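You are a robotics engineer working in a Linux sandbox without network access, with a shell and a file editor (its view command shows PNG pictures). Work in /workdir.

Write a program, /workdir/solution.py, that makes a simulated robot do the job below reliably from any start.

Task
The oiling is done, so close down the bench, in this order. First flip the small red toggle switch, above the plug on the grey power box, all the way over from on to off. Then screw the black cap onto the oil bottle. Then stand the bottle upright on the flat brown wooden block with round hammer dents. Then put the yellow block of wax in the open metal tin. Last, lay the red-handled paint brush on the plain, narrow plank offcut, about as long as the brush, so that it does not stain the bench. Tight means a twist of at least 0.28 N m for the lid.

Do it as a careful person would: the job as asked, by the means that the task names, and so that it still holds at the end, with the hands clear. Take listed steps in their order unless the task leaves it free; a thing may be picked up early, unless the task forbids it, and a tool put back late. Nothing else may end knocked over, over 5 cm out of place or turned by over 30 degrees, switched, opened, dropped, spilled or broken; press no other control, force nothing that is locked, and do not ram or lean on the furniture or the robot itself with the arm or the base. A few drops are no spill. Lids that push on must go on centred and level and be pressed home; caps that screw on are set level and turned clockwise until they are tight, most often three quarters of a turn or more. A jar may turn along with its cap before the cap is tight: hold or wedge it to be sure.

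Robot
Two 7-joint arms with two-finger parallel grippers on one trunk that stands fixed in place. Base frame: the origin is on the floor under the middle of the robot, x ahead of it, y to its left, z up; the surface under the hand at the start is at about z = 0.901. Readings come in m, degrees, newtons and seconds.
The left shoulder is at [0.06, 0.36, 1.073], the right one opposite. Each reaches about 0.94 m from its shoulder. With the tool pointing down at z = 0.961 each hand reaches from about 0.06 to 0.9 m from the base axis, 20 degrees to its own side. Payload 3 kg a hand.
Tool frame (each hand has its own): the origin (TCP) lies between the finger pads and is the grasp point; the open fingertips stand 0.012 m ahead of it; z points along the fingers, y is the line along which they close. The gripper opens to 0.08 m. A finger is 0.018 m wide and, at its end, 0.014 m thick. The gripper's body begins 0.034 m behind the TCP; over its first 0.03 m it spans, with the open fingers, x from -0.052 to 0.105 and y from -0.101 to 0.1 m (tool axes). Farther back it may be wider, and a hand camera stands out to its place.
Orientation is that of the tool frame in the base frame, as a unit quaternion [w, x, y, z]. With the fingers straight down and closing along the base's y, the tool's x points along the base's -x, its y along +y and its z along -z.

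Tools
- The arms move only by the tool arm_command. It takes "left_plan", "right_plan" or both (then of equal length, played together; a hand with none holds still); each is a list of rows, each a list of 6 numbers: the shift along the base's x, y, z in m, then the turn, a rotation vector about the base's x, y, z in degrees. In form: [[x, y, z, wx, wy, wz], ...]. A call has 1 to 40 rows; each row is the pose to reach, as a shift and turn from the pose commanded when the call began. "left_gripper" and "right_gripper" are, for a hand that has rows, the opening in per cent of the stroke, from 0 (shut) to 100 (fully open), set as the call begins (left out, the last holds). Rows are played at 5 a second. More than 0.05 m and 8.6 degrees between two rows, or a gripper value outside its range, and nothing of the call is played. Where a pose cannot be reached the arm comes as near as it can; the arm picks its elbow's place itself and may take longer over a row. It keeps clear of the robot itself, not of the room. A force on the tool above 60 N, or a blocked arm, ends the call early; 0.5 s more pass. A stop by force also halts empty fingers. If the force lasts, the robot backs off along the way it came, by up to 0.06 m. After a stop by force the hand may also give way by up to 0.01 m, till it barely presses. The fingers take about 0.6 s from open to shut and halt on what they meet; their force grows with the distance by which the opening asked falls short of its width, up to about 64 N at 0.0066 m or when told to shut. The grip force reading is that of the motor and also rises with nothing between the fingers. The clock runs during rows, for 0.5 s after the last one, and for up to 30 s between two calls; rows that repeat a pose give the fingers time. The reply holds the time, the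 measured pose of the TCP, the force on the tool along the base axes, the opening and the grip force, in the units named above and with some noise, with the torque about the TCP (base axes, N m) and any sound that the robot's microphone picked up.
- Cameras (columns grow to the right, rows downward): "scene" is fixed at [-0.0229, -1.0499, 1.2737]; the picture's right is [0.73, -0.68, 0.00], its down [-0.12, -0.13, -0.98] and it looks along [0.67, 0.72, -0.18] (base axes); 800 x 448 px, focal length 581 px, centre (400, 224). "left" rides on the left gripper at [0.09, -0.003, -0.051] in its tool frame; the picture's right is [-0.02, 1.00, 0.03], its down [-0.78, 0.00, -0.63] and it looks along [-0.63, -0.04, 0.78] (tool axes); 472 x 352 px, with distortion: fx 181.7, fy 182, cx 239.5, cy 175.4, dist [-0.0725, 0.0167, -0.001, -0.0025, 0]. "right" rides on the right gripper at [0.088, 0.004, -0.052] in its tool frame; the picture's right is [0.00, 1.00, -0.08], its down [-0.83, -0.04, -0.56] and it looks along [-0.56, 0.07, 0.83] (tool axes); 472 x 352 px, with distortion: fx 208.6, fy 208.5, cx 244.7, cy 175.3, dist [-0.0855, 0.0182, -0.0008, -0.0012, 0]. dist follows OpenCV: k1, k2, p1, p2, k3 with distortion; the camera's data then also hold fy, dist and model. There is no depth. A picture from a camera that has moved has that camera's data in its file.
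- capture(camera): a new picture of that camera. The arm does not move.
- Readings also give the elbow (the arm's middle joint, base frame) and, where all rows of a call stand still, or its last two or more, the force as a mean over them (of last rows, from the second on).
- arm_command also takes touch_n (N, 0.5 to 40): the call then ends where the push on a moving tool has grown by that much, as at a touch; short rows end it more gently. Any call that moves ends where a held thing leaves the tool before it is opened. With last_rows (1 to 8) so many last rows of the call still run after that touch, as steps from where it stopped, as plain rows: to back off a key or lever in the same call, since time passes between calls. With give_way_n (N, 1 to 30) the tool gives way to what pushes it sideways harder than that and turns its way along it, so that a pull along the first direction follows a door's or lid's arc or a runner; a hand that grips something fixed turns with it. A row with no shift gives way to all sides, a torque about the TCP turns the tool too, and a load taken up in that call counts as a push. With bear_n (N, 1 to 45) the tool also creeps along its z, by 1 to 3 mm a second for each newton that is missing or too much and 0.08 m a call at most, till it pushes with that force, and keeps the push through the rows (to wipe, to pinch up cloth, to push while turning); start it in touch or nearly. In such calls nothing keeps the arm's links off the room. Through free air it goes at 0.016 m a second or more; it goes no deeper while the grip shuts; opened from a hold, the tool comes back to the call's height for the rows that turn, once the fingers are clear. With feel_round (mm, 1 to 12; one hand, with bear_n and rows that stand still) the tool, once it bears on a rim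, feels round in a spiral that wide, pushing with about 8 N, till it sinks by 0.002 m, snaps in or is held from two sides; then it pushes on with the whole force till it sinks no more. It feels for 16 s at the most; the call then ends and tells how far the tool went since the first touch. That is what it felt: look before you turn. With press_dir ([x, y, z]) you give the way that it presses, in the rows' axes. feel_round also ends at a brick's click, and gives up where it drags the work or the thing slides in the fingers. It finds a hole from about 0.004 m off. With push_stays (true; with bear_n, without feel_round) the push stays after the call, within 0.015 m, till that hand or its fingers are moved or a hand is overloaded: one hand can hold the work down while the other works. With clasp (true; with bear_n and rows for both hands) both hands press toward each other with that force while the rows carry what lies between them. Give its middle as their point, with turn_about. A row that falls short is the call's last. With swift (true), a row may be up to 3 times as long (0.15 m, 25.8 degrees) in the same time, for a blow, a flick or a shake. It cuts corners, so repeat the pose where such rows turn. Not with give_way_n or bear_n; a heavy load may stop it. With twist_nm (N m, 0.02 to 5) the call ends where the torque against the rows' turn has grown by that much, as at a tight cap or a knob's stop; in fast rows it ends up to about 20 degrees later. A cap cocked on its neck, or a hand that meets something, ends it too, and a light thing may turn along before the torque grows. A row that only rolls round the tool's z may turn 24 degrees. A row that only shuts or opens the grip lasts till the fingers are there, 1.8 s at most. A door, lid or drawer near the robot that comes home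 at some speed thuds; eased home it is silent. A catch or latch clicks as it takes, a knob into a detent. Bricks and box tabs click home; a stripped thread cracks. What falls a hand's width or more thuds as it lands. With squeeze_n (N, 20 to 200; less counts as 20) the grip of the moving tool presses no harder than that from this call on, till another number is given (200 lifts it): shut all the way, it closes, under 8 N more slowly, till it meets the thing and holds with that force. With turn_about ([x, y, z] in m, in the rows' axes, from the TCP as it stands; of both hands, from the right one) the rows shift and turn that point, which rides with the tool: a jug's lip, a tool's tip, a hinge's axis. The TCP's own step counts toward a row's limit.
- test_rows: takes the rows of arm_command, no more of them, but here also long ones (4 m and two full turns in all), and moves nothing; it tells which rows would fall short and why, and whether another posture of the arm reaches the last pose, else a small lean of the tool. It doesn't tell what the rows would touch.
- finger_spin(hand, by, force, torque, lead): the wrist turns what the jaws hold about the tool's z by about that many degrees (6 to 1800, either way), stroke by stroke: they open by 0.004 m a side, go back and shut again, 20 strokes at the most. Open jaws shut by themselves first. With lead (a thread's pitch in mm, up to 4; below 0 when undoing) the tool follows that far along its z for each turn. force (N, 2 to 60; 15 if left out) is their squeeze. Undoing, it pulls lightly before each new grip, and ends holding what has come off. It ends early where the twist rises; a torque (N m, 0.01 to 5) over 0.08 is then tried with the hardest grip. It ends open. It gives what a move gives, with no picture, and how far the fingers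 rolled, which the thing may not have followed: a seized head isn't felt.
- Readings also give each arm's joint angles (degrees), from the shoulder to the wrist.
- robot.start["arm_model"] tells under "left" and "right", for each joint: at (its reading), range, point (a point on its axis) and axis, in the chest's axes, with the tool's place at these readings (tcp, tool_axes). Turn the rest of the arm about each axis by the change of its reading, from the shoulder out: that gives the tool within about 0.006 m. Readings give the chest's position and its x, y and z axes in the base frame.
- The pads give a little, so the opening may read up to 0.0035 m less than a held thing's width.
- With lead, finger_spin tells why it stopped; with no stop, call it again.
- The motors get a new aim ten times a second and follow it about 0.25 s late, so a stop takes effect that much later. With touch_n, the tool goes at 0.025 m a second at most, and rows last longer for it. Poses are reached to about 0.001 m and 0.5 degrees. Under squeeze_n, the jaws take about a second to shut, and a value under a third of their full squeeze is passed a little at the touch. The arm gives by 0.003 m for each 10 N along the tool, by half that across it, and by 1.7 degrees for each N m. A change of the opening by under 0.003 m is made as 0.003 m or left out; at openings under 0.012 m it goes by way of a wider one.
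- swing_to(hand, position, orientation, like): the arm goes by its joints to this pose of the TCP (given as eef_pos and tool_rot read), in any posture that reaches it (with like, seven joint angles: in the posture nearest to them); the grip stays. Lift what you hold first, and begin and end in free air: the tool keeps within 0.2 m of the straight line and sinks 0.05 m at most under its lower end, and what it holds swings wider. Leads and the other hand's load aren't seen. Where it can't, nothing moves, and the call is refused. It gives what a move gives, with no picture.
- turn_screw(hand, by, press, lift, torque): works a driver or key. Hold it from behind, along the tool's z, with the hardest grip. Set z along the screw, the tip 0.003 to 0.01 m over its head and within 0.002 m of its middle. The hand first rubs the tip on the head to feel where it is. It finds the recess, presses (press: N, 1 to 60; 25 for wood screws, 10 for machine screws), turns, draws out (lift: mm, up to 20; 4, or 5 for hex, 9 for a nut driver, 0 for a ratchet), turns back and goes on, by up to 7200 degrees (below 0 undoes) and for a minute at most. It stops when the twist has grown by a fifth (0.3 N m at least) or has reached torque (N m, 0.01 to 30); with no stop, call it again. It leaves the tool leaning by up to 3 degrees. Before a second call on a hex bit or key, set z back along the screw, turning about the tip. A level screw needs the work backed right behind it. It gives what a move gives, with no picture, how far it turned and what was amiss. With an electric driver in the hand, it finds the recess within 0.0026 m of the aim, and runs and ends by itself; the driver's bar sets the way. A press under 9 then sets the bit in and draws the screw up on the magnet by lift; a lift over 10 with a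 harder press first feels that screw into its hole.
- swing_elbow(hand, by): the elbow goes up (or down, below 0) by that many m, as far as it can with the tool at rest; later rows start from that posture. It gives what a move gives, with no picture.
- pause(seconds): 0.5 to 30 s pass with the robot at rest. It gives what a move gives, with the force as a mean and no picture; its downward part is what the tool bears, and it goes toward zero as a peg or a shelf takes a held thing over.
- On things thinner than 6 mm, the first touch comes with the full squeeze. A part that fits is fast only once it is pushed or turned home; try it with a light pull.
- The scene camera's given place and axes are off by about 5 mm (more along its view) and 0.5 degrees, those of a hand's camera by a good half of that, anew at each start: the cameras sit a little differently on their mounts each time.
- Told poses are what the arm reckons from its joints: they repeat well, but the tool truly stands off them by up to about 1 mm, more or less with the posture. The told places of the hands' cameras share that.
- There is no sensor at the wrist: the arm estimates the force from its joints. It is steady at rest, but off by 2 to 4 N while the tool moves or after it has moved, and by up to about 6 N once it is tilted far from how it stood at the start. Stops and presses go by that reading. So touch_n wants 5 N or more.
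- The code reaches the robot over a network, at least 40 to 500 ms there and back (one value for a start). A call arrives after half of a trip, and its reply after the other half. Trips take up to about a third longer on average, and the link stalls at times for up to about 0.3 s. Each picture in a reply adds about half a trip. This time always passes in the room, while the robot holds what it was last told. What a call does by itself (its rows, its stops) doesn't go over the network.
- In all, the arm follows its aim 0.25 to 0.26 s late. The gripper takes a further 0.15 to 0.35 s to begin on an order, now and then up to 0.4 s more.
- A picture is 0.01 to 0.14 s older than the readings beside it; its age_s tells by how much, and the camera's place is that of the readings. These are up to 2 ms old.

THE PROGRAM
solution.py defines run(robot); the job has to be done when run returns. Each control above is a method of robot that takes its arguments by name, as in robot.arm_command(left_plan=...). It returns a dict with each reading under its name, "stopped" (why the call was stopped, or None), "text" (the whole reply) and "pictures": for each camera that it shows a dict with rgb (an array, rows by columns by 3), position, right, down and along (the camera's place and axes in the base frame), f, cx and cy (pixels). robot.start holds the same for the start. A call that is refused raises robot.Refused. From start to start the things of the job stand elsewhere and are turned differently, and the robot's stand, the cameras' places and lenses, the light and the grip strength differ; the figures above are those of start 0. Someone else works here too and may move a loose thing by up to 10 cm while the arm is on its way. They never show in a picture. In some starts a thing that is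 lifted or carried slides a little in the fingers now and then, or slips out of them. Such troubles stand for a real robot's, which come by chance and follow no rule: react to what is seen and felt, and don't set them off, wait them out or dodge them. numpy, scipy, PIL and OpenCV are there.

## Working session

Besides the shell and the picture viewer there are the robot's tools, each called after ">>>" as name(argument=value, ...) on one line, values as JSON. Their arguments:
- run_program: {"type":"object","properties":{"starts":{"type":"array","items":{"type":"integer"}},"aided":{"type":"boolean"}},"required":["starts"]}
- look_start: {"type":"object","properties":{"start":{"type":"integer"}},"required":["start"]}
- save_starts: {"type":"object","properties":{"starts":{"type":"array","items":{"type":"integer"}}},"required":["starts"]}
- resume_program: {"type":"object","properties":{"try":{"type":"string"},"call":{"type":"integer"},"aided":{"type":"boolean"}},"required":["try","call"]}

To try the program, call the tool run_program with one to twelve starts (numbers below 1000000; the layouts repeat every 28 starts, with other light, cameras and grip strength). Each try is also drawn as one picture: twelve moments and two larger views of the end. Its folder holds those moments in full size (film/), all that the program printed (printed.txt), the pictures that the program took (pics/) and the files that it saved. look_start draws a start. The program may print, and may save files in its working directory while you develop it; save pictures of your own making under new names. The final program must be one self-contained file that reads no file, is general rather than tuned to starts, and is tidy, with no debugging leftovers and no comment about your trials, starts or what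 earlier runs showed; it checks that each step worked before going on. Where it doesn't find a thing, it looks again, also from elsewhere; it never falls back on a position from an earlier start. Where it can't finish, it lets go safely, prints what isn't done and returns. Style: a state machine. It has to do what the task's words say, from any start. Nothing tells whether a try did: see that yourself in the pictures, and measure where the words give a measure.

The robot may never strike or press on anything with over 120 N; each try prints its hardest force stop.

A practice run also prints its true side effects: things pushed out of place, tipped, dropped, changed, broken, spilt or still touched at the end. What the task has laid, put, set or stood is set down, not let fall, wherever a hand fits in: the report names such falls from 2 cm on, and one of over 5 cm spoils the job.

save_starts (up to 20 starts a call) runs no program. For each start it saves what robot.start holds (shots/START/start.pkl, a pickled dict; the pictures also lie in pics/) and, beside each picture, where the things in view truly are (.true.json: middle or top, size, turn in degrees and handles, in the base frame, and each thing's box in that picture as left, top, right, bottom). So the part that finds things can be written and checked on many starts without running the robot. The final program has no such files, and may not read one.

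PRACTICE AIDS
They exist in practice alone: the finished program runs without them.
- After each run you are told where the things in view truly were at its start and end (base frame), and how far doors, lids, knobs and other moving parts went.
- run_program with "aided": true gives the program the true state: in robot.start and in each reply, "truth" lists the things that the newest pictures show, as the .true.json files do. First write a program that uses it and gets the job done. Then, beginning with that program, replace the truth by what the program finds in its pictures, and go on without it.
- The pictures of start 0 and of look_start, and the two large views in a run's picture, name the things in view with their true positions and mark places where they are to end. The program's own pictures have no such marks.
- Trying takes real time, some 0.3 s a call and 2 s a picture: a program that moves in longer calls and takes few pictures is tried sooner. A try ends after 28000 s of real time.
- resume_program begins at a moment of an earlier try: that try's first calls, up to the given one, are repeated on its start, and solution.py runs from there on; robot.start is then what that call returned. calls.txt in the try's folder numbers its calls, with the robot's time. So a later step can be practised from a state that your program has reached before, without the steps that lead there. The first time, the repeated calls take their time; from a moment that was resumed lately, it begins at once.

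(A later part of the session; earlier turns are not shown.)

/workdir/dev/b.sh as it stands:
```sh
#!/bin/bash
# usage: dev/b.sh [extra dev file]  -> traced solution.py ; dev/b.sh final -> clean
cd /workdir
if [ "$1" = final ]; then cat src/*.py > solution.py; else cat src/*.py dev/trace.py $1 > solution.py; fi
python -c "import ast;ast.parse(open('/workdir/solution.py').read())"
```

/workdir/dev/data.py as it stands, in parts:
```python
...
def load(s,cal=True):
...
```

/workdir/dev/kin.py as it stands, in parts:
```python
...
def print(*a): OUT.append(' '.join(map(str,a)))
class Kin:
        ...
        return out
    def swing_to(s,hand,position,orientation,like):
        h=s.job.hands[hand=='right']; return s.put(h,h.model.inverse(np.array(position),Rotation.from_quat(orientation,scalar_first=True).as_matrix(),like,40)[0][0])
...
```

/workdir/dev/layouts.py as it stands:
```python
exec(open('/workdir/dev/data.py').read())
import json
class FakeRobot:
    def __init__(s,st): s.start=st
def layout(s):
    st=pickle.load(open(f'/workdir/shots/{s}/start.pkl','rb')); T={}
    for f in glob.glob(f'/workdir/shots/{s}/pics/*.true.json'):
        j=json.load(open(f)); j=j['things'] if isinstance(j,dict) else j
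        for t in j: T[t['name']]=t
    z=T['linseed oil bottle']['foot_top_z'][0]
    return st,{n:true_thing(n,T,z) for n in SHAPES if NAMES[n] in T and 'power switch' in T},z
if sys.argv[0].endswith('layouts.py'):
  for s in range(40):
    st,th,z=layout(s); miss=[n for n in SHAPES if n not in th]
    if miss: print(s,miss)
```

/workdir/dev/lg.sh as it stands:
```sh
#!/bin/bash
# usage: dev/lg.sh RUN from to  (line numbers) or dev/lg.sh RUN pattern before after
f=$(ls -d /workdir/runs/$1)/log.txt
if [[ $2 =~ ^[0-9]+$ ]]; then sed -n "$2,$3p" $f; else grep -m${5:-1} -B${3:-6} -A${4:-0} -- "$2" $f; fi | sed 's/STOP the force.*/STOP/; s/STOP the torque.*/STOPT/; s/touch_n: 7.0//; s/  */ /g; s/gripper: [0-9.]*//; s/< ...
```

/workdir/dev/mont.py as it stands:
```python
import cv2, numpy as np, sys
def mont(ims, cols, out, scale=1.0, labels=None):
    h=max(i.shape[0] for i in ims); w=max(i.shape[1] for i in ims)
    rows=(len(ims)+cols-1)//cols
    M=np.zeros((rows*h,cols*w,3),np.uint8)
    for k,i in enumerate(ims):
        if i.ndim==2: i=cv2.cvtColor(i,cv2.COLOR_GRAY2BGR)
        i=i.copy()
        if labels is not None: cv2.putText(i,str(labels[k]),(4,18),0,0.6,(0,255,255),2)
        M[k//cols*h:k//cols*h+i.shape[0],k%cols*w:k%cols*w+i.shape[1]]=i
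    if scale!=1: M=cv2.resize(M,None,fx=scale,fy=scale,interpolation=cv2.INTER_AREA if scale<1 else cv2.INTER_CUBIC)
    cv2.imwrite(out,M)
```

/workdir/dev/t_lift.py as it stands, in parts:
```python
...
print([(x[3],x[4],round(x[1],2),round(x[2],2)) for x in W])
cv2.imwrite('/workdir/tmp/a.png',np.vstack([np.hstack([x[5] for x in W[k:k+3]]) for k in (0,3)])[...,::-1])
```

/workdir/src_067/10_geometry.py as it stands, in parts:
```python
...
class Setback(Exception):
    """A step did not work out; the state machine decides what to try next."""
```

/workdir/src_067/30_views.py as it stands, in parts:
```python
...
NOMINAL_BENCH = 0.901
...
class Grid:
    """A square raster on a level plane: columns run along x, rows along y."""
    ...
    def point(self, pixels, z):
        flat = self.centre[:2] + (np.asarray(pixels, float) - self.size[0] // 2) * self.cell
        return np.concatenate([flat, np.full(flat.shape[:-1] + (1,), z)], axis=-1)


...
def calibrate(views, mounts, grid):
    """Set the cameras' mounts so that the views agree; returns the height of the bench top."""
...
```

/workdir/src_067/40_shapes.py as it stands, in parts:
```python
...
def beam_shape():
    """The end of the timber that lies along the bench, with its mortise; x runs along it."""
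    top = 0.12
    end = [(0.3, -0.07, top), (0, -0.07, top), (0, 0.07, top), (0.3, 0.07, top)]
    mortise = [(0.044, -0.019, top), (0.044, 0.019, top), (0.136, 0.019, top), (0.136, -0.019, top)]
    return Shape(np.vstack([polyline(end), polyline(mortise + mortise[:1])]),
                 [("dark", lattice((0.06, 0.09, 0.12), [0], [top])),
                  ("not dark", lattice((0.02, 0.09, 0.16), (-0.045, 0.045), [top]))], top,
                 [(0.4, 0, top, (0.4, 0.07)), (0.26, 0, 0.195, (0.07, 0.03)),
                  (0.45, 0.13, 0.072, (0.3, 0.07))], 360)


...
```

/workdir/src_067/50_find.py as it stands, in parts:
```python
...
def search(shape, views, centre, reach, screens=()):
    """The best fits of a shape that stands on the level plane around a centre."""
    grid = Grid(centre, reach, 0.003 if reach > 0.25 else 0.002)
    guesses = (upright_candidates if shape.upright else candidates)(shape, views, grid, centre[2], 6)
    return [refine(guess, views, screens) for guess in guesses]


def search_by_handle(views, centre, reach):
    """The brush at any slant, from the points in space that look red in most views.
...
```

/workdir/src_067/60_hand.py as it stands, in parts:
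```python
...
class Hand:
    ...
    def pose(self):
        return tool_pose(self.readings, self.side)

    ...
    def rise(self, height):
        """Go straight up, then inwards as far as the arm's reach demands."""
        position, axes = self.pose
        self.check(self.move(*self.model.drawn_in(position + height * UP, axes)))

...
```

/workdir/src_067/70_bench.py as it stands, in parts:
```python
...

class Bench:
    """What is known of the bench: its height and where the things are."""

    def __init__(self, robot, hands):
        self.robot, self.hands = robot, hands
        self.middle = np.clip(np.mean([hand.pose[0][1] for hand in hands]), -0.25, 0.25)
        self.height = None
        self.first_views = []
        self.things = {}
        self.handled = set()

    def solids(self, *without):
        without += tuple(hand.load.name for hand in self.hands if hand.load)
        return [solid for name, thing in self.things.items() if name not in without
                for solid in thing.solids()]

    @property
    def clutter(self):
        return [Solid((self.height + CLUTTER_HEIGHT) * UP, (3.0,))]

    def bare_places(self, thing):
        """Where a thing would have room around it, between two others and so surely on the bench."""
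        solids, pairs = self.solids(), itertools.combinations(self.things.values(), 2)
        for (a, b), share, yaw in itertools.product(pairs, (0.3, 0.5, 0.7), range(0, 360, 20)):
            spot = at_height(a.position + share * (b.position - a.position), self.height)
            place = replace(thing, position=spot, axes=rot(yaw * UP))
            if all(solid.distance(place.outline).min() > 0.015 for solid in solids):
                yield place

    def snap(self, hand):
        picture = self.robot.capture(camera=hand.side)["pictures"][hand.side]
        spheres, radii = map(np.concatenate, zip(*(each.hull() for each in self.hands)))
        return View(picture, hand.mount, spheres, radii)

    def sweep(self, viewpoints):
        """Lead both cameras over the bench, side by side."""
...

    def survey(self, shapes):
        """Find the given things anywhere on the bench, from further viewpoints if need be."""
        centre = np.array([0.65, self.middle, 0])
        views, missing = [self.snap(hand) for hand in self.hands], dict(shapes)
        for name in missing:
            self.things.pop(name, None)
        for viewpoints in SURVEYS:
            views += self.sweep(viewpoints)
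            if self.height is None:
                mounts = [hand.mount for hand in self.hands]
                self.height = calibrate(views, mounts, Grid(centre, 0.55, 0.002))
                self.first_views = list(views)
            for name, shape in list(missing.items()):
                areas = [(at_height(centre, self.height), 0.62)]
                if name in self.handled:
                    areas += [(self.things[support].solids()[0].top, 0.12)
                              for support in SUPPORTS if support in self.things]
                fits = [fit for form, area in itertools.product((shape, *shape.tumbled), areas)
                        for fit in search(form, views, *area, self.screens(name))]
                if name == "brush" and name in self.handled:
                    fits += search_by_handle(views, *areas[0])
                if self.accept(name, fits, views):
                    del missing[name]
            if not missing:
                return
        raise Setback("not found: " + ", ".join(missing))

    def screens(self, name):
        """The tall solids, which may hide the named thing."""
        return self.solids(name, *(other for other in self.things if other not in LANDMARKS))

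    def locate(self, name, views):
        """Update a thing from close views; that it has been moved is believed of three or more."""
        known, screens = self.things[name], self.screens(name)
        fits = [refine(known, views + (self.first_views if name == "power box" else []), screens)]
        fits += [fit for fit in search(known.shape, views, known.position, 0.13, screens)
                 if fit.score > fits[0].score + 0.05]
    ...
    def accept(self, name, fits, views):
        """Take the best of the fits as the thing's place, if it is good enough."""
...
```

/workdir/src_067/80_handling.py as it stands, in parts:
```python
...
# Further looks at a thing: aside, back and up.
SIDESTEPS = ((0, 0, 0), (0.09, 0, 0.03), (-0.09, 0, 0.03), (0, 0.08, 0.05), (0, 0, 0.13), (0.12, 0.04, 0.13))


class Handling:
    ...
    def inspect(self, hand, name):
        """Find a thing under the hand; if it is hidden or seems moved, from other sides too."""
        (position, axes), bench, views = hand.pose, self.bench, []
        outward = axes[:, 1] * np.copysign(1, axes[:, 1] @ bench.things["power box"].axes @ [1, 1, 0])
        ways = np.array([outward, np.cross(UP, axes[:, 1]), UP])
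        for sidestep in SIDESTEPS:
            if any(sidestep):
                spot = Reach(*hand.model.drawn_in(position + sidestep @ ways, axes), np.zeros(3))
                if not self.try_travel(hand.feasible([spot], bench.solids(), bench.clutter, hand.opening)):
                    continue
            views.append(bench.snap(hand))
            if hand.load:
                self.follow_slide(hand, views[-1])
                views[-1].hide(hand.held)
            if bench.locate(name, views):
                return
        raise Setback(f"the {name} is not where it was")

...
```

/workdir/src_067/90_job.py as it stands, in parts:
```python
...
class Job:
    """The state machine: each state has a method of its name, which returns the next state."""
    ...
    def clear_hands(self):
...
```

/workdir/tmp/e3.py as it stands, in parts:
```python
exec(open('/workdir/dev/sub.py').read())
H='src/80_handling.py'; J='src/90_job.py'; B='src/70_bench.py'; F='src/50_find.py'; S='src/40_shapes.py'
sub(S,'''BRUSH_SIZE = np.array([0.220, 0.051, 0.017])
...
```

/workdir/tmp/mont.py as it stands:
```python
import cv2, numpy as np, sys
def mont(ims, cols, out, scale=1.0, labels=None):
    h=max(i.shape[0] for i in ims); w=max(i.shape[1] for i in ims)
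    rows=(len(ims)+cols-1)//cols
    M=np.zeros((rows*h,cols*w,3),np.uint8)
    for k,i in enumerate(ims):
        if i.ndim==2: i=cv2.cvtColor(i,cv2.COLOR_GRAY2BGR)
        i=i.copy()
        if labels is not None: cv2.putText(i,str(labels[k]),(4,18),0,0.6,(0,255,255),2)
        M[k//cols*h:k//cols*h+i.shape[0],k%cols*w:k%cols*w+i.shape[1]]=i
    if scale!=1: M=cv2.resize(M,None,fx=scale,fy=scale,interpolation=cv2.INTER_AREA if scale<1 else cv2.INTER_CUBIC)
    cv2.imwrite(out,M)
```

```bash
cd /workdir && grep -n -B12 -A3 -m1 pause runs/067_start166/calls.txt | cut -d- -f2- | tr '\n' '|'; echo; python - <<'E'
import json,glob,cv2,numpy as np
exec(open('dev/mont.py').read())
F=sorted(glob.glob('runs/067_start166/pics/*.json'))
for f in F[22:36]:
    j=json.load(open(f)); print(f[-16:],j['position'],j['along'])
mont([cv2.imread(f.replace('.json','.png')) for f in F[24:33]],3,'tmp/a.png',0.9,[f[-14:-5] for f in F[24:33]])
E
cat dev/kin.py; cat dev/x_drop.py; cat dev/data.py
```

```text
67 128.7 s arm_command|68 129.9 s arm_command|69 130.1 s capture|70 137.6 s arm_command|71 137.8 s capture|72 138.9 s arm_command|73 143.1 s arm_command|74 145.1 s arm_command|75 146.6 s arm_command|76 150.2 s arm_command|77 150.4 s capture|78 152.4 s arm_command|79:79 154.1 s pause|80 159.2 s arm_command|81 159.4 s capture|82 159.7 s capture|
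s/059_right.json [0.7003, -0.243, 1.1784] [-0.2102, -0.5832, -0.7846]
s/076_right.json [0.6739, -0.1273, 1.1802] [0.4724, 0.3985, -0.7862]
s/086_right.json [0.6525, -0.1368, 1.2264] [0.4762, 0.401, -0.7827]
s/089_right.json [0.4743, -0.3403, 1.0505] [0.3267, 0.5316, -0.7815]
s/096_right.json [0.8617, -0.3081, 1.1473] [0.2444, -0.1642, -0.9556]
cs/101_left.json [0.2715, 0.7918, 1.3906] [0.6258, 0.0085, -0.78]
s/102_right.json [0.282, -0.799, 1.389] [0.6189, -0.0409, -0.7845]
cs/105_left.json [0.2968, -0.056, 1.3514] [0.4565, 0.0063, -0.8897]
s/106_right.json [0.3083, -0.4511, 1.3491] [0.4389, -0.0345, -0.8979]
cs/108_left.json [0.44, 0.1146, 1.302] [0.3624, -0.5142, -0.7774]
s/109_right.json [0.4503, -0.2911, 1.3015] [0.3251, -0.5282, -0.7845]
cs/111_left.json [0.432, -0.049, 1.3452] [0.4051, 0.0137, -0.9142]
s/112_right.json [0.4507, -0.4517, 1.3424] [0.3969, -0.0361, -0.9172]
cs/115_left.json [0.449, -0.2219, 1.302] [0.3626, 0.5182, -0.7746]
# kinematic dry run of the whole state machine on saved starts: python dev/kin.py START[:noise seed]...
exec(open('/workdir/dev/layouts.py').read())
from multiprocessing import Pool
import builtins
V,T,z,m,mid=load(1); CY=true_thing('charger',T,z).yaw-true_thing('power box',T,z).yaw; del V
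OUT=[]
def print(*a): OUT.append(' '.join(map(str,a)))
class Kin:
    class Refused(Exception): pass
    def __init__(s,st): s.start=st; s.n=0; s.gap=1
    def put(s,h,q):
        p,R,*_=h.model.forward(q)
        if s.job.bench.height:
            g=h.arm_clearance(q,s.job.bench.solids()+s.job.bench.clutter)[0]
            if g<s.gap: s.gap,s.where=g,(s.job.todo or [State.END])[0].name
        return {h.side+'_eef_pos':p[0],h.side+'_tool_rot':Rotation.from_matrix(R[0]).as_quat(scalar_first=True),h.side+'_joint angles':q,'stopped':None}
    def arm_command(s,**a):
        out={}; s.n+=1
        for h in s.job.hands:
            if h.side+'_plan' in a:
                (p,R),q=h.pose,h.joints
                for r in a[h.side+'_plan']: q=h.model.inverse(p+r[:3],rot(r[3:])@R,q,25)[0][0]
                out.update(s.put(h,q))
                if h.side+'_gripper' in a:
                    o=a[h.side+'_gripper']*0.0008
                    if 'squeeze_n' in a:
                        f=sys._getframe(4); o=f.f_locals['grasp'].width if f.f_code.co_name=='lift' else 0.063 if f.f_code.co_name=='tighten_cap' else 0.031
                    out[h.side+'_opening']=o
        return out
    def swing_to(s,hand,position,orientation,like):
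        h=s.job.hands[hand=='right']; return s.put(h,h.model.inverse(np.array(position),Rotation.from_quat(orientation,scalar_first=True).as_matrix(),like,40)[0][0])
    def swing_elbow(s,hand,by):
        h=s.job.hands[hand=='right']; i,P=h.model.postures([h.pose]); P=[p for p in P if abs(p[6]-h.joints[6])<60 and h.model.forward(p)[2][0,3,2]>h.model.forward(h.joints)[2][0,3,2]]
        return s.put(h,P[0]) if P else {}
class NoView:
    def hide(s,t): pass
Bench.snap=lambda s,h: NoView(); Bench.locate=lambda *a: True; Handling.follow_slide=staticmethod(lambda *a: None); Job.cap_is_upside_down=lambda *a: False
def refine(t,*a,**k): return replace(t,score=t.position[2]+(t.shape is SWITCHED_OFF))
def _feel(s,position,beyond=0.0): s.move(position-min(beyond,0.004)*UP,step=0.01); return beyond>0
Hand.feel=_feel
def _tw(s,h):
    if h.room_to_turn(True)<70: s.regrip(h)
    h.turn(RNG.uniform(0,min(60,h.room_to_turn(True))))
Job.twist_home=_tw
def _survey(s,shapes):
    s.sweep(SURVEYS[0]); s.height=s.robot.z
    for n in shapes: s.things.setdefault(n,s.robot.th[n])
Bench.survey=_survey
def _arr(s,e): return norm((s.bench.things[e.thing].position-s.bench.things[e.goal].position)[:2])<0.04
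Job.has_arrived=_arr
def note(cls,name):
    f=getattr(cls,name)
    def w(*a,**k): print('['+name+']'); return f(*a,**k)
    setattr(cls,name,w)
note(Handling,'put_back'); note(Handling,'drag_free')
_sd=Handling.set_down
def _set(s,e):
    if e.grasps is slanting_grasps: print('[detour %s]'%e.thing)
    _sd(s,e)
Handling.set_down=_set
_hi=Handling.home_in
def _home(s,n,plan):
    r=_hi(s,n,plan)
    if n=='power box' and r.opening: print('[open finger]')
    if r.cost>4.5: print('[%s cost %.1f]'%(n,r.cost))
    return r
Handling.home_in=_home
SEEN={}
for d in glob.glob('/workdir/runs/0[12][0-9]_*/states.pkl')+glob.glob('/workdir/runs/038_*/states.pkl'):
    k=pickle.load(open(d,'rb'))
    if k and 'power box' in k[0]['things'] and int(re.search(r'runs/(\d+)',d).group(1)) not in range(21,38):
        b=k[0]['things']['power box']
        for n,t in k[0]['things'].items(): SEEN.setdefault((int(re.search(r'start(\d+)',d).group(1))%28,n),[]).append(((t[0]-b[0])@b[1],b[1].T@t[1],t[2]))
def f(arg):
    global RNG
    s,*seed=map(int,arg.split(':')); OUT.clear(); t=time.time(); RNG=np.random.default_rng([s,*seed])
    try:
        st,th,z=layout(s); b=th['power box']; th['charger']=Thing(SHAPES['charger'],b.point([-0.208,0.080,0]),b.axes@rot(CY*UP))
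        for n in set(SHAPES)-set(th):
            L=SEEN.get((s%28,n))
            if L and n=='cap': L=[l for l in L if norm((b.point(l[0])-th['bottle'].position)[:2])>0.058]
            if L: p,R,sc=L[RNG.integers(len(L))]; th[n]=Thing(SHAPES[n],at_height(b.point(p),z),b.axes@R,sc)
        if set(SHAPES)-set(th): return '%s L%d skipped, no truth of %s'%(arg,s%28,set(SHAPES)-set(th))
        if seed:
            n=RNG.choice(['cap','bottle','wax','brush','tin','block','offcut']); o=th[n]; others=[x for k,v in th.items() if k!=n for x in v.solids()]
            for _ in range(200):
                c=replace(o,position=o.position+RNG.uniform(0.04,0.1)*towards(RNG.uniform(0,360)))
                if min(x.distance(c.outline).min() for x in others)>0.01: th[n]=c; print('moved',n,np.round((c.position-o.position)[:2]*100)); break
        rb=Kin(st); rb.th,rb.z=th,z; rb.job=Job(rb); rb.job.run()
        if rb.gap<0.02: print('gap %.3f %s'%(rb.gap,rb.where))
    except Exception as e:
        import traceback; print(traceback.format_exc()[-300:])
    return '%s L%d %s'%(arg,s%28,' '.join(o for i,o in enumerate(OUT) if o not in OUT[:i] and o!='All done.')[:260])
if sys.argv[0].endswith('kin.py'):
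    for o in Pool(2).imap(f,sys.argv[1:]): builtins.print(o,flush=True)

# dev: lets the cap, the wax and the brush go once, somewhere on their way
_play = Hand.play; _left = {}
def _dropping(self, poses, opening=None, **o):
    n = self.load.name if self.load else None
    if not _left:
        g = np.random.default_rng(int(np.asarray(self.robot.start['pictures']['left']['rgb']).sum()))
        _left.update(wax=int(g.integers(3, 13)), brush=int(g.integers(4, 22)), cap=int(g.integers(3, 11)))
    if n in _left and _left[n] >= 0 and 'touch_n' not in o:
        k = _left[n]; _left[n] -= len(poses)
        if _left[n] < 0:
            if k: _play(self, poses[:k], opening, **o)
            print('DROP', n, np.round(self.held.position, 3))
            self.grip(self.opening + 0.012); self.grip(0); self.check_load()
            return _play(self, poses[k:], opening, **o)
    return _play(self, poses, opening, **o)
Hand.play = _dropping
_up = Job.cap_is_upside_down
def _upd(self, hand):
    r = _up(self, hand); t = _P.T.get('lid', {}).get('tilt')
    if r or t: print('upside down', r, t)
    return r
Job.cap_is_upside_down = _upd
import glob,pickle,re,time,sys,os
os.environ.setdefault('OPENBLAS_NUM_THREADS','1')
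sys.path.insert(0,'/workdir/dev')
from mont import mont
for f in sorted(glob.glob('/workdir/src/*.py')): exec(compile(open(f).read(),f,'exec'))
cv2.setNumThreads(1)
np.set_printoptions(precision=1,suppress=True,linewidth=200)
RUNS={int(re.search(r'start(\d+)',d).group(1)):d for d in sorted(glob.glob('/workdir/runs/00[89]_*')+glob.glob('/workdir/data/*'))}
def load(s,cal=True):
    P=[p for p in pickle.load(open(RUNS[s]+'/pics.pkl','rb')) if p['cam']!='scene']
    st=dict(P[0]['readings']); st['pictures']={p['cam']:p for p in P[:2]}
    M={h:ArmModel(st,h) for h in('left','right')}; mounts={h:np.zeros(6) for h in M}
    V=[]
    for p in P:
        r=p['readings']; C=[M[h].hull(np.array(r[h+'_joint angles']),np.vstack([M[h].body,M[h].finger_spheres(r[h+'_opening'])]+([p['load'][h]] if 'load' in p else []))) for h in M]
        v=View(p,mounts[p['cam']],np.vstack([c[0][0] for c in C]),np.concatenate([c[1] for c in C])); v.tag=p['tag']; v.truth=p['truth']; v.cam=p['cam']; v.readings=r; V.append(v)
    T={}
    for p in P[::-1]: T.update(p['truth'])
    S=[v for v in V if v.tag=='survey']; mid=np.mean([v.position[1] for v in S[2:]])
    z=None
    if cal:
        f=RUNS[s]+'/cal.pkl'
        if cal=='new' or not os.path.exists(f):
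            z=calibrate(S,list(mounts.values()),Grid(np.array([0.65,mid]),0.55,0.002)); pickle.dump((z,mounts),open(f,'wb'))
        else:
            z,m=pickle.load(open(f,'rb'))
            for h in m: mounts[h][:]=m[h]
        for v in V: v.apply_mount()
    return V,T,z,mounts,mid
NAMES={'cap':'lid','bottle':'linseed oil bottle','tin':'open tin','brush':'paint brush','wax':'beeswax block','block':'striking block','offcut':'wood offcut','charger':'battery charger','power box':'power switch','beam':'open tin'}
def true_thing(n,T,z):
    sw=T['power switch']; piv=np.array(sw['pivot']); v=unit(np.array(sw['axis'])); u=np.cross(v,UP)
    if n=='power box': return Thing(SHAPES[n],at_height(piv,z),rot(heading(u)*UP))
    if n=='beam': return Thing(SHAPES[n],at_height(piv-0.178*u+0.31*v,z),rot(heading(v)*UP))
    t=T[NAMES[n]]; sc={'block':t['size'][1]/0.161,'offcut':t['size'][0]/0.235}.get(n,1)
    return Thing(SHAPES[n],at_height(t['centre'],z),rot((t['yaw']+90*(n=='block'))*UP),sc)
```

View /workdir/tmp/a.png

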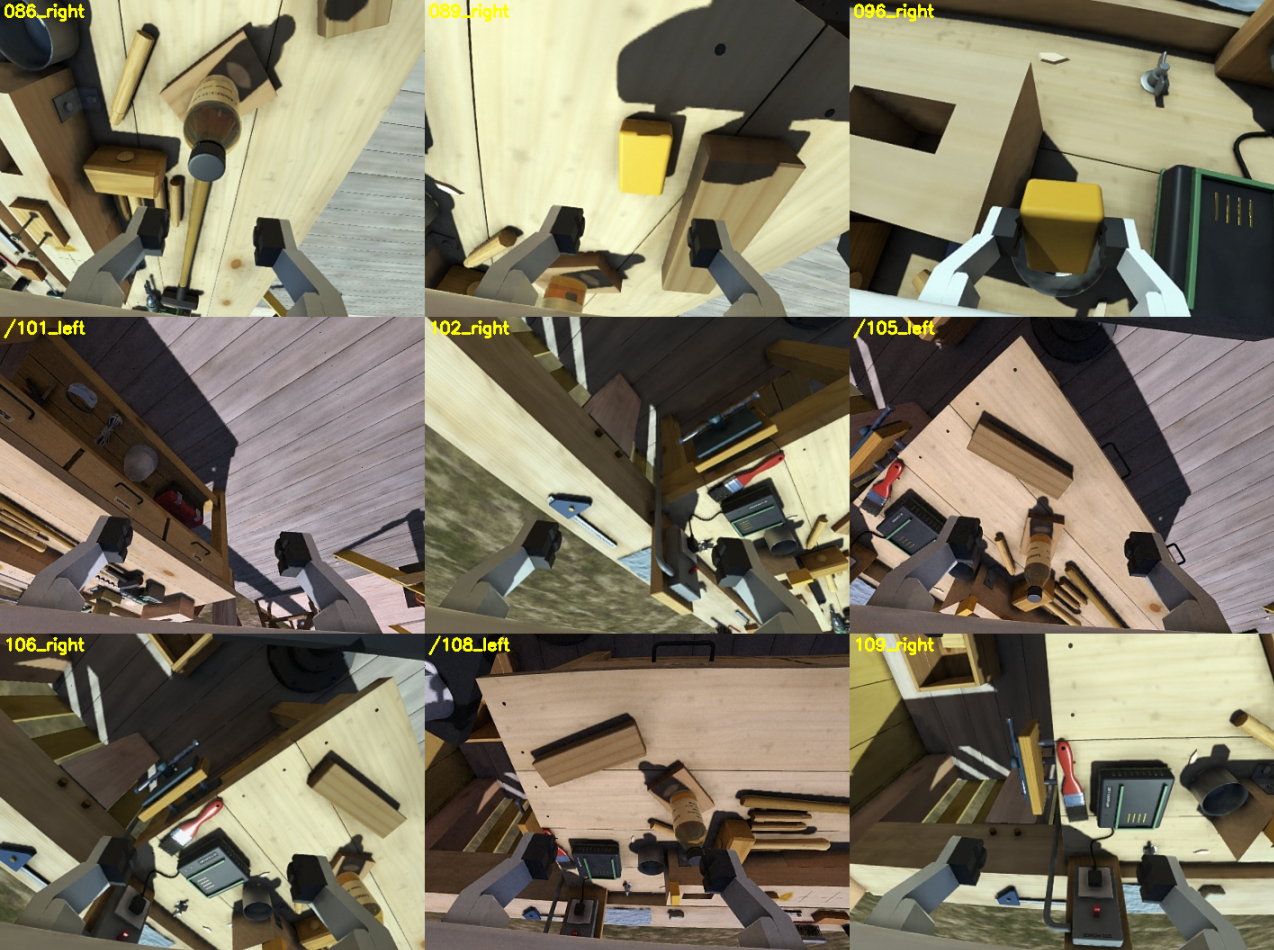

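```bash
cd /workdir && python - <<'E'
import glob,re,collections
C=collections.defaultdict(list)
for f in sorted(glob.glob('runs/06[23]_*/log.txt')):
    L=open(f).read().split('\n'); n=0; tag=''
    for l in L:
        if 'snap#' in l: tag='held' if 'carry' in l else 'neck' if 'sight' in l else 'seize' if 'seize' in l else 'other'
        m=re.match(r'\s+locate (.*) (True|False)',l)
        if m:
            n+=1
            if m.group(2)=='True': C[m.group(1),tag].append(n); n=0
for k,v in C.items(): print(k,dict(collections.Counter(v)))
E
grep -n "middle\|first_views\|SURVEYS\|SUPPORTS\|\.height" src/7* src/8* src/9* | cut -c1-150
```

```text
('power box', 'other') {1: 24}
('cap', 'seize') {1: 28}
('bottle', 'held') {1: 24}
('bottle', 'neck') {1: 48}
('block', 'held') {1: 22, 3: 1, 2: 1}
('bottle', 'other') {1: 24}
('wax', 'seize') {1: 26, 4: 1}
('tin', 'held') {2: 11, 1: 9, 3: 4}
('wax', 'other') {1: 24}
('brush', 'seize') {1: 25}
('offcut', 'held') {2: 21, 1: 10}
('brush', 'other') {1: 24}
('bottle', 'seize') {1: 2}
src/70_bench.py:6:SUPPORTS = ("block", "offcut", "charger")
src/70_bench.py:9:SURVEYS = (((0.38, 0, 1.28, 0, -12), (0.50, 0.09, 1.25, -55, 0), (0.52, 0, 1.27, 0, -15),
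src/70_bench.py:20:        self.middle = np.clip(np.mean([hand.pose[0][1] for hand in hands]), -0.25, 0.25)
src/70_bench.py:21:        self.height = None
src/70_bench.py:22:        self.first_views = []
src/70_bench.py:33:        return [Solid((self.height + CLUTTER_HEIGHT) * UP, (3.0,))]
src/70_bench.py:39:            spot = at_height(a.position + share * (b.position - a.position), self.height)
src/70_bench.py:55:                position = np.array([x, self.middle + shift - 0.2 * hand.model.mirror, z])
src/70_bench.py:66:        centre = np.array([0.65, self.middle, 0])
src/70_bench.py:70:        for viewpoints in SURVEYS:
src/70_bench.py:72:            if self.height is None:
src/70_bench.py:74:                self.height = calibrate(views, mounts, Grid(centre, 0.55, 0.002))
src/70_bench.py:75:                self.first_views = list(views)
src/70_bench.py:77:                areas = [(at_height(centre, self.height), 0.62)]
src/70_bench.py:80:                              for support in SUPPORTS if support in self.things]
src/70_bench.py:98:        fits = [refine(known, views + (self.first_views if name == "power box" else []), screens)]
src/80_handling.py:130:        heights = self.bench.height + np.array([0, 0.11, 0.17, 0.235, 0.30, 0.37])
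src/80_handling.py:259:            bench.accept("brush", search_by_handle(views, at_height(over, bench.height), 0.15), views)
src/80_handling.py:298:        meeting, facing = at_height(MIDWAY, bench.height + 0.36), tool_axes(90 * giver.model.mirror, 90)
src/90_job.py:131:        capped = Thing(CAPPED_BOTTLE, at_height(hand.pose[0], self.bench.height), np.eye(3))
src/90_job.py:211:        standing = replace(hanging, position=at_height(hanging.position, bench.height))
```

```bash
cd /workdir && python - <<'E'
def sub(path, old, new):
    s = open(path).read(); assert s.count(old) == 1, (path, old); open(path, 'w').write(s.replace(old, new))
def between(path, a, b, new):
    s = open(path).read(); i = s.index(a); j = s.index(b, i); open(path, 'w').write(s[:i] + new + s[j:])
B='src/70_bench.py'
between(B, 'SUPPORTS = ', '\n\nclass Bench', '''SUPPORTS = ("block", "offcut", "charger", "beam")

# Viewpoints of both hands: x, sideways shift, z, yaw, tilt.
FIRST_SWEEP = ((0.38, 0, 1.28, 0, -12), (0.50, 0.09, 1.25, -55, 0), (0.52, 0, 1.27, 0, -15),
               (0.50, -0.09, 1.25, 55, 0), (0.61, 0, 1.25, 0, 15))
WIDER_SWEEP = ((0.48, -0.2, 1.26, -35, 15), (0.36, -0.22, 1.25, -20, -15), (0.45, 0, 1.27, 0, 25),
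               (0.38, 0.2, 1.25, 20, -15), (0.50, 0.18, 1.26, 25, 15))


def sweep_line(points):
    """The y amid the points, as far as both hands can follow it."""
    return float(np.clip(np.median([point[1] for point in points] or [0]), -0.25, 0.25))
''')
sub(B, '''        self.middle = np.clip(np.mean([hand.pose[0][1] for hand in hands]), -0.25, 0.25)
        self.height = None
''', '''        self.middle = sweep_line(hand.pose[0] for hand in hands)
        self.height = NOMINAL_BENCH
''')
sub(B, '''    @property
    def clutter(self):''', '''    @property
    def centre(self):
        return np.array([0.65, self.middle, self.height])

    @property
    def clutter(self):''')
between(B, '    def survey(self, shapes):', '    def screens(self, name):', '''    def survey(self, shapes):
        """Find the given things anywhere on the bench, from further viewpoints if need be.

        A sweep that turns out to have passed beside the work is made again over its middle."""
        for _ in range(3):
            views = [self.snap(hand) for hand in self.hands] + self.sweep(FIRST_SWEEP)
            if "power box" in shapes:
                mounts, self.first_views = [hand.mount for hand in self.hands], views
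                self.height = calibrate(views, mounts, Grid(self.centre, 0.55, 0.002))
            missing, swept = self.spot(shapes, views), self.middle
            self.middle = sweep_line(thing.position for thing in self.things.values())
            if abs(self.middle - swept) < 0.12:
                break
        if missing:
            missing = self.spot(missing, views + self.sweep(WIDER_SWEEP))
        if missing:
            raise Setback("not found: " + ", ".join(missing))

    def spot(self, shapes, views):
        """Place the things anew by the views; returns the shapes of those that were not found."""
        self.things = {name: thing for name, thing in self.things.items() if name not in shapes}
        missing = {}
        for name, shape in shapes.items():
            areas = [(self.centre, 0.62)]
            if name in self.handled:
                areas += [(self.things[support].solids()[0].top, 0.12)
                          for support in SUPPORTS if support in self.things]
            fits = [fit for form, area in itertools.product((shape, *shape.tumbled), areas)
                    for fit in search(form, views, *area, self.screens(name))]
            if name == "brush" and name in self.handled:
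                fits += search_by_handle(views, *areas[0])
            if not self.accept(name, fits, views):
                missing[name] = shape
        return missing

''')
sub('src/40_shapes.py', '''                 [(0.4, 0, top, (0.4, 0.07)), (0.26, 0, 0.195, (0.07, 0.03)),
                  (0.45, 0.13, 0.072, (0.3, 0.07))], 360)''', '''                 [(0.08, 0, top, (0.08, 0.07)), (0.48, 0, top, (0.32, 0.07)),
                  (0.26, 0, 0.195, (0.07, 0.03)), (0.45, 0.13, 0.072, (0.3, 0.07))], 360)''')
H='src/80_handling.py'
sub(H, '''(0, 0, 0.13), (0.12, 0.04, 0.13))
''', '''(0, 0, 0.13), (0.12, 0.04, 0.13))
TIN_SIDESTEPS = (SIDESTEPS[0], (0, -0.09, 0.02), *SIDESTEPS[1:])    # first past the free end of the wax
''')
sub(H, "        for sidestep in SIDESTEPS:", '''        for sidestep in TIN_SIDESTEPS if name == "tin" else SIDESTEPS:''')
sub('dev/kin.py','SURVEYS[0]','FIRST_SWEEP')
E
cat > dev/x_lost.py <<'E'

# ======== dev: go on from a moment at which the wax has been lost
_traced = run
def run(robot):
    robot.start['pictures'] = {s: robot.capture(camera=s)['pictures'][s] for s in ('left', 'right')}
    jr = Job.run
    def r(job):
        for h in job.hands:
            if h.pose[0][2] < 1.25: h.rise(0.15)
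        job.clear_hands(); job.bench.middle = -0.25
        job.todo = job.todo[3:]; job.bench.handled = {'bottle', 'wax'}
        job.survey(); job.todo.pop(0); jr(job)
    Job.run = r
    _traced(robot)
E
dev/b.sh dev/x_lost.py; awk 'length>110' src/*.py
```

```text
(no output)
```

>>> resume_program(try="067_start166", call=79)

```text
start 166: the program ran to its end; ended at 202 s after 36 calls; force stops 0; side effects: none; picture: runs/068_start166/film.png
truly, at the start (base frame, m): power switch middle [0.808, -0.638, 1.106], turned to 24.9 degrees (shut -25.0, open 25.0); linseed oil bottle middle [0.678, -0.324, 0.983], turned -143.0 degrees; striking block middle [0.735, -0.067, 0.911], turned 81.0 degrees; beeswax block middle [0.521, -0.247, 0.911], turned 62.0 degrees; open tin middle [0.852, -0.301, 0.93], turned -65.0 degrees; paint brush middle [0.618, -0.51, 0.908], turned -40.0 degrees; wood offcut middle [0.497, -0.124, 0.917], turned 61.0 degrees; lid middle [0.552, -0.361, 0.907], turned -100.0 degrees
truly, at the end (base frame, m): power switch middle [0.808, -0.638, 1.093], turned to -25.0 degrees (shut -25.0, open 25.0); linseed oil bottle middle [0.736, -0.067, 1.007], turned -40.0 degrees; striking block middle [0.735, -0.067, 0.911], turned 81.0 degrees; beeswax block middle [0.9, -0.259, 1.039], turned 138.0 degrees; open tin middle [0.852, -0.301, 0.93], turned -65.0 degrees; paint brush middle [0.618, -0.51, 0.908], turned -40.0 degrees; wood offcut middle [0.497, -0.124, 0.917], turned 61.0 degrees; lid middle [0.736, -0.067, 1.086], turned -30.0 degrees; wood chip middle [0.764, -0.288, 0.901], turned 128.0 degrees; battery charger middle [0.738, -0.44, 0.926], turned -48.0 degrees
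truly, parts that move: power switch turns from -25 (shut) to 25 (open) degrees: 24.9 at the start, -25 to 24.9 on the way, -25 at the end; vice jaw slides from -70 (shut) to 49 (open) mm: -0 at the start, -0 to -0 on the way, -0 at the end; vice handle turns from 0 (shut) to 360 (open) degrees: -0 at the start, -0 to -0 on the way, -0 at the end; square lock nut turns from 0 (shut) to 180 (open) degrees: 180 at the start, 180 to 180 on the way, 180 at the end; bolt drawer slides from 0 (shut) to 330 (open) mm: 0 at the start, 0 to 0 on the way, 0 at the end; second timber screw slides from 0 (shut) to 35 (open) mm: 0 at the start, 0 to 0 on the way, 0 at the end; first timber screw slides from 0 (shut) to 35 (open) mm: 0 at the start, 0 to 0 on the way, 0 at the end
Traceback (most recent call last):
  File "solution.py", line 2066, in run
    try: P.job = Job(P); P.job.run()
                         ~~~~~~~~~^^
  File "solution.py", line 2083, in r
    job.survey(); job.todo.pop(0); jr(job)
    ~~~~~~~~~~^^
  File "solution.py", line 1758, in survey
    self.bench.survey({name: shape for name, shape in shapes.items() if name in names})
    ~~~~~~~~~~~~~~~~~^^^^^^^^^^^^^^^^^^^^^^^^^^^^^^^^^^^^^^^^^^^^^^^^^^^^^^^^^^^^^^^^^^
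  File "solution.py", line 2036, in _w
    r = f(*a, **k); g(r, *a); return r
  File "solution.py", line 1209, in survey
    raise Setback("not found: " + ", ".join(missing))
<run_path>.Setback: not found: power box
```

```bash
cd /workdir && sed -i "s/^    jr = Job.run/    jr = Job.run; SHAPES['power box'] = SWITCHED_OFF/" dev/x_lost.py && dev/b.sh dev/x_lost.py
```

```text
(no output)
```

>>> resume_program(try="067_start166", call=79)

```text
start 166: the program ran to its end; ended at 296 s after 87 calls; force stops 0; side effects: none; picture: runs/069_start166/film.png
truly, at the start (base frame, m): power switch middle [0.808, -0.638, 1.106], turned to 24.9 degrees (shut -25.0, open 25.0); linseed oil bottle middle [0.678, -0.324, 0.983], turned -143.0 degrees; striking block middle [0.735, -0.067, 0.911], turned 81.0 degrees; beeswax block middle [0.521, -0.247, 0.911], turned 62.0 degrees; open tin middle [0.852, -0.301, 0.93], turned -65.0 degrees; paint brush middle [0.618, -0.51, 0.908], turned -40.0 degrees; wood offcut middle [0.497, -0.124, 0.917], turned 61.0 degrees; lid middle [0.552, -0.361, 0.907], turned -100.0 degrees
truly, at the end (base frame, m): power switch middle [0.808, -0.638, 1.093], turned to -25.0 degrees (shut -25.0, open 25.0); linseed oil bottle middle [0.736, -0.067, 1.007], turned -40.0 degrees; striking block middle [0.735, -0.067, 0.911], turned 81.0 degrees; beeswax block middle [0.845, -0.306, 0.941], turned 0.0 degrees; open tin middle [0.845, -0.304, 0.93], turned -64.0 degrees; paint brush middle [0.497, -0.125, 0.943], turned 61.0 degrees; wood offcut middle [0.497, -0.124, 0.917], turned 61.0 degrees
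truly, parts that move: power switch turns from -25 (shut) to 25 (open) degrees: 24.9 at the start, -25 to 24.9 on the way, -25 at the end; second timber screw slides from 0 (shut) to 35 (open) mm: 0 at the start, 0 to 0 on the way, 0 at the end; vice jaw slides from -70 (shut) to 49 (open) mm: -0 at the start, -0 to -0 on the way, -0 at the end; first timber screw slides from 0 (shut) to 35 (open) mm: 0 at the start, 0 to 0 on the way, 0 at the end; vice handle turns from 0 (shut) to 360 (open) degrees: -0 at the start, -0 to -0 on the way, -0 at the end; bolt drawer slides from 0 (shut) to 330 (open) mm: 0 at the start, 0 to 0 on the way, 0 at the end
All done.
```

```bash
cd /workdir && dev/lg.sh 069_start166 "survey z" 0 42 | cut -c1-140; ls runs/069_start166/film; python - <<'E'
import cv2,glob
exec(open('dev/mont.py').read())
F=sorted(glob.glob('runs/069_start166/film/*'))
mont([cv2.imread(f)[40:400,100:520] for f in F[4:12]],4,'tmp/a.png',0.75)
E
```

```text
 survey z 0.9000 power box [ 817.4 -649. 900. ] yaw-46 s0.39; beam [ 929.9 -310.5 900. ] yaw42 s0.33; charger [ 743.7 -442.8 900. ] yaw-48 s
35 snap#22 l survey<survey<r
36 snap#23 r survey<survey<r
 yellow False [0. 0. 0. 0. 0. 0. 0. 0. 0. 0. 0. 0.]
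 survey z 0.9000 power box [ 817.4 -649. 900. ] yaw-46 s0.39; beam [ 929.9 -310.5 900. ] yaw42 s0.33; charger [ 743.7 -442.8 900. ] yaw-48 s
52 t231 l go<park<travel n23 p366.3,798.1,1338.1 o80.0 F2,1,-0 Mz0.11 q-21,1,-34,78,1,101,-55  
53 t235 r go n19 p880.1,-243.9,1126.1 o46.1 F1,-0,-2 Mz-0.05 q-0,45,26,56,-57,67,-106  
54 snap#34 r seize<pick_up<deliver<stow_wax<r
 yellow False [0.]
 locate wax True [ 898.7 -258.4 1020. ] yaw137 s0.54 
55 t237 r go n1 p880.6,-242.7,1125.8 o46.1 F1,-0,-2 Mz0.02 q1,47,26,53,-57,69,-106  
56 t241 r feel<lift<seize n12 p881.9,-242.0,1056.3 o46.1 F1,-1,-0 Mz-0.06 q 
57 t243 r grip<lift<seize n1 p881.9,-242.0,1056.4 o24.1 F1,-0,0 Mz-0.07 q squeeze_n: 30,  
58 t244 r move<lift<seize n4 p880.9,-242.8,1126.1 o24.1 F2,0,-4 Mz-0.19 q 
59 t249 r go n19 p861.7,-303.1,1044.7 o24.1 F1,-0,-2 Mz-0.13 q-10,44,23,64,-19,60,12 
60 snap#35 r carry<set_down<deliver<stow_wax<r
 refine follow_slide [ 883.5 -302.1 1000.8] yaw-1 s0.48
 grasp [24.8 -0.7 42.3] [ 0.4 41.8 -0.2] held [ 883.5 -302.1 1000.8] yaw-1 s0.54 
 locate tin True [ 851.8 -302.2 900. ] yaw0 s0.47 
61 t251 r go n1 p856.1,-302.4,1049.1 o24.1 F0,1,-1 Mz-0.10 q-9,44,22,63,-19,63,12 
62 t255 r feel<set_down<deliver n11 p844.0,-303.3,979.7 o24.1 F2,1,-2 Mz-0.08 q 
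63 t256 r grip<let_go<set_down n1 p844.0,-303.3,979.8 o29.0 F2,1,-1 Mz-0.12 q  
64 t258 r move<shift<rises_empty n3 p848.9,-303.0,1008.9 o29.0 F-0,0,-4 Mz-0.22 q 
65 t259 r grip<rises_empty<let_go n1 p848.9,-302.9,1008.9 o15.9 F-0,0,-4 Mz-0.21 q  
66 t260 r move<let_go<set_down n3 p855.9,-303.0,1049.7 o15.9 F1,-0,-2 Mz0.04 q 
67 t262 r move<rise<deliver n2 p853.1,-303.4,1100.1 o15.9 F2,-0,-3 Mz-0.04 q 
68 snap#36 r inspect<deliver<stow_wax<r
 yellow True [0.53]
 locate wax True [ 851.8 -302.2 904. ] yaw0 s0.00 
69 t265 r go n9 p560.9,-459.5,984.1 o51.9 F1,-0,-1 Mz-0.01 q-24,0,13,132,0,47,29  
70 snap#37 r seize<pick_up<deliver<lay_brush<r
 locate brush True [ 619.2 -509.3 900. ] yaw-40 s0.38 
71 t266 r go n1 p559.3,-459.5,985.2 o51.9 F1,0,-1 Mz-0.03 q-24,-0,13,132,0,48,29  
72 t271 r feel<lift<seize n16 p559.6,-458.5,911.7 o51.9 F0,-1,0 Mz-0.10 q STOP
73 t273 r grip<lift<seize n1 p559.7,-458.2,911.9 o30.2 F0,-1,-0 Mz-0.11 q squeeze_n: 50,  
74 t275 r move<lift<seize n4 p559.9,-459.3,984.1 o30.2 F1,-1,-3 Mz-0.14 q 
75 t279 r go n14 p459.1,-192.7,1011.0 o30.2 F2,1,-1 Mz-0.18 q3,-16,20,145,8,50,-44 
76 snap#38 r carry<set_down<deliver<lay_brush<r
 refine follow_slide [ 497.1 -124.8 1000.1] yaw61 s0.00
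 grasp [-78.5 0.7 11.9] [-0.1 -0.3 -0.1] held [ 497.5 -124.1 999.8] yaw61 s0.38 
 locate offcut True [ 496.5 -123.7 900. ] yaw61 s0.43 
77 t280 r go n1 p458.1,-192.1,1010.3 o30.2 F1,-0,-1 Mz-0.08 q3,-16,20,145,7,50,-44 
78 t285 r feel<set_down<deliver n19 p457.8,-191.9,946.9 o30.2 F1,-1,-1 Mz-0.04 q STOP
00_152s.png
01_162s.png
02_171s.png
03_182s.png
04_192s.png
05_203s.png
06_231s.png
07_244s.png
08_258s.png
09_273s.png
10_289s.png
11_296s.png
```

View /workdir/tmp/a.png

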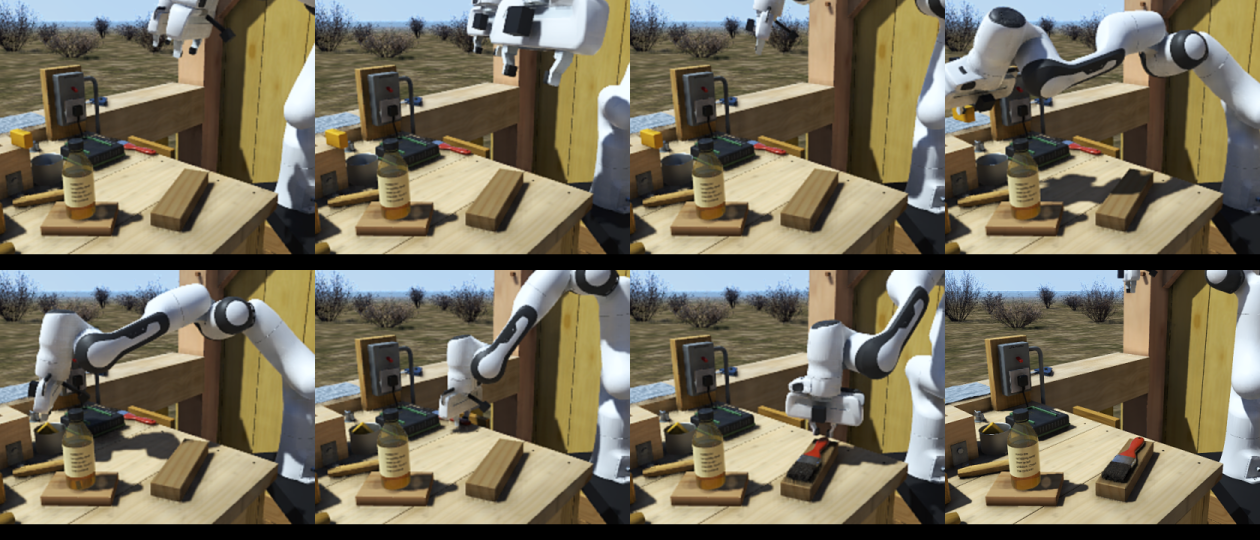

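```bash
cd /workdir && dev/b.sh && python - <<'E'
import pickle,glob,os
for d in sorted(glob.glob('shots/*')):
    s=int(os.path.basename(d)); st=pickle.load(open(d+'/start.pkl','rb')); l,r=st['left_eef_pos'][1],st['right_eef_pos'][1]
    if l-r>0.7: print(s,'L%d'%(s%28),l,r)
E
```

```text
1 L1 -0.0389 -0.7585
1015 L7 0.0262 -0.7375
1037 L1 -0.0203 -0.7588
1038 L2 0.4383 -0.5104
1041 L5 0.0128 -0.7262
1052 L16 -0.0157 -0.7423
1074 L10 -0.0348 -0.7473
1080 L16 0.0241 -0.7426
1093 L1 -0.0003 -0.7585
1094 L2 0.4939 -0.5105
1107 L15 0.0714 -0.6985
16 L16 -0.0224 -0.7425
19 L19 -0.0342 -0.7584
29 L1 -0.001 -0.7586
32 L4 0.4956 -0.5118
39 L11 -0.0297 -0.7584
```

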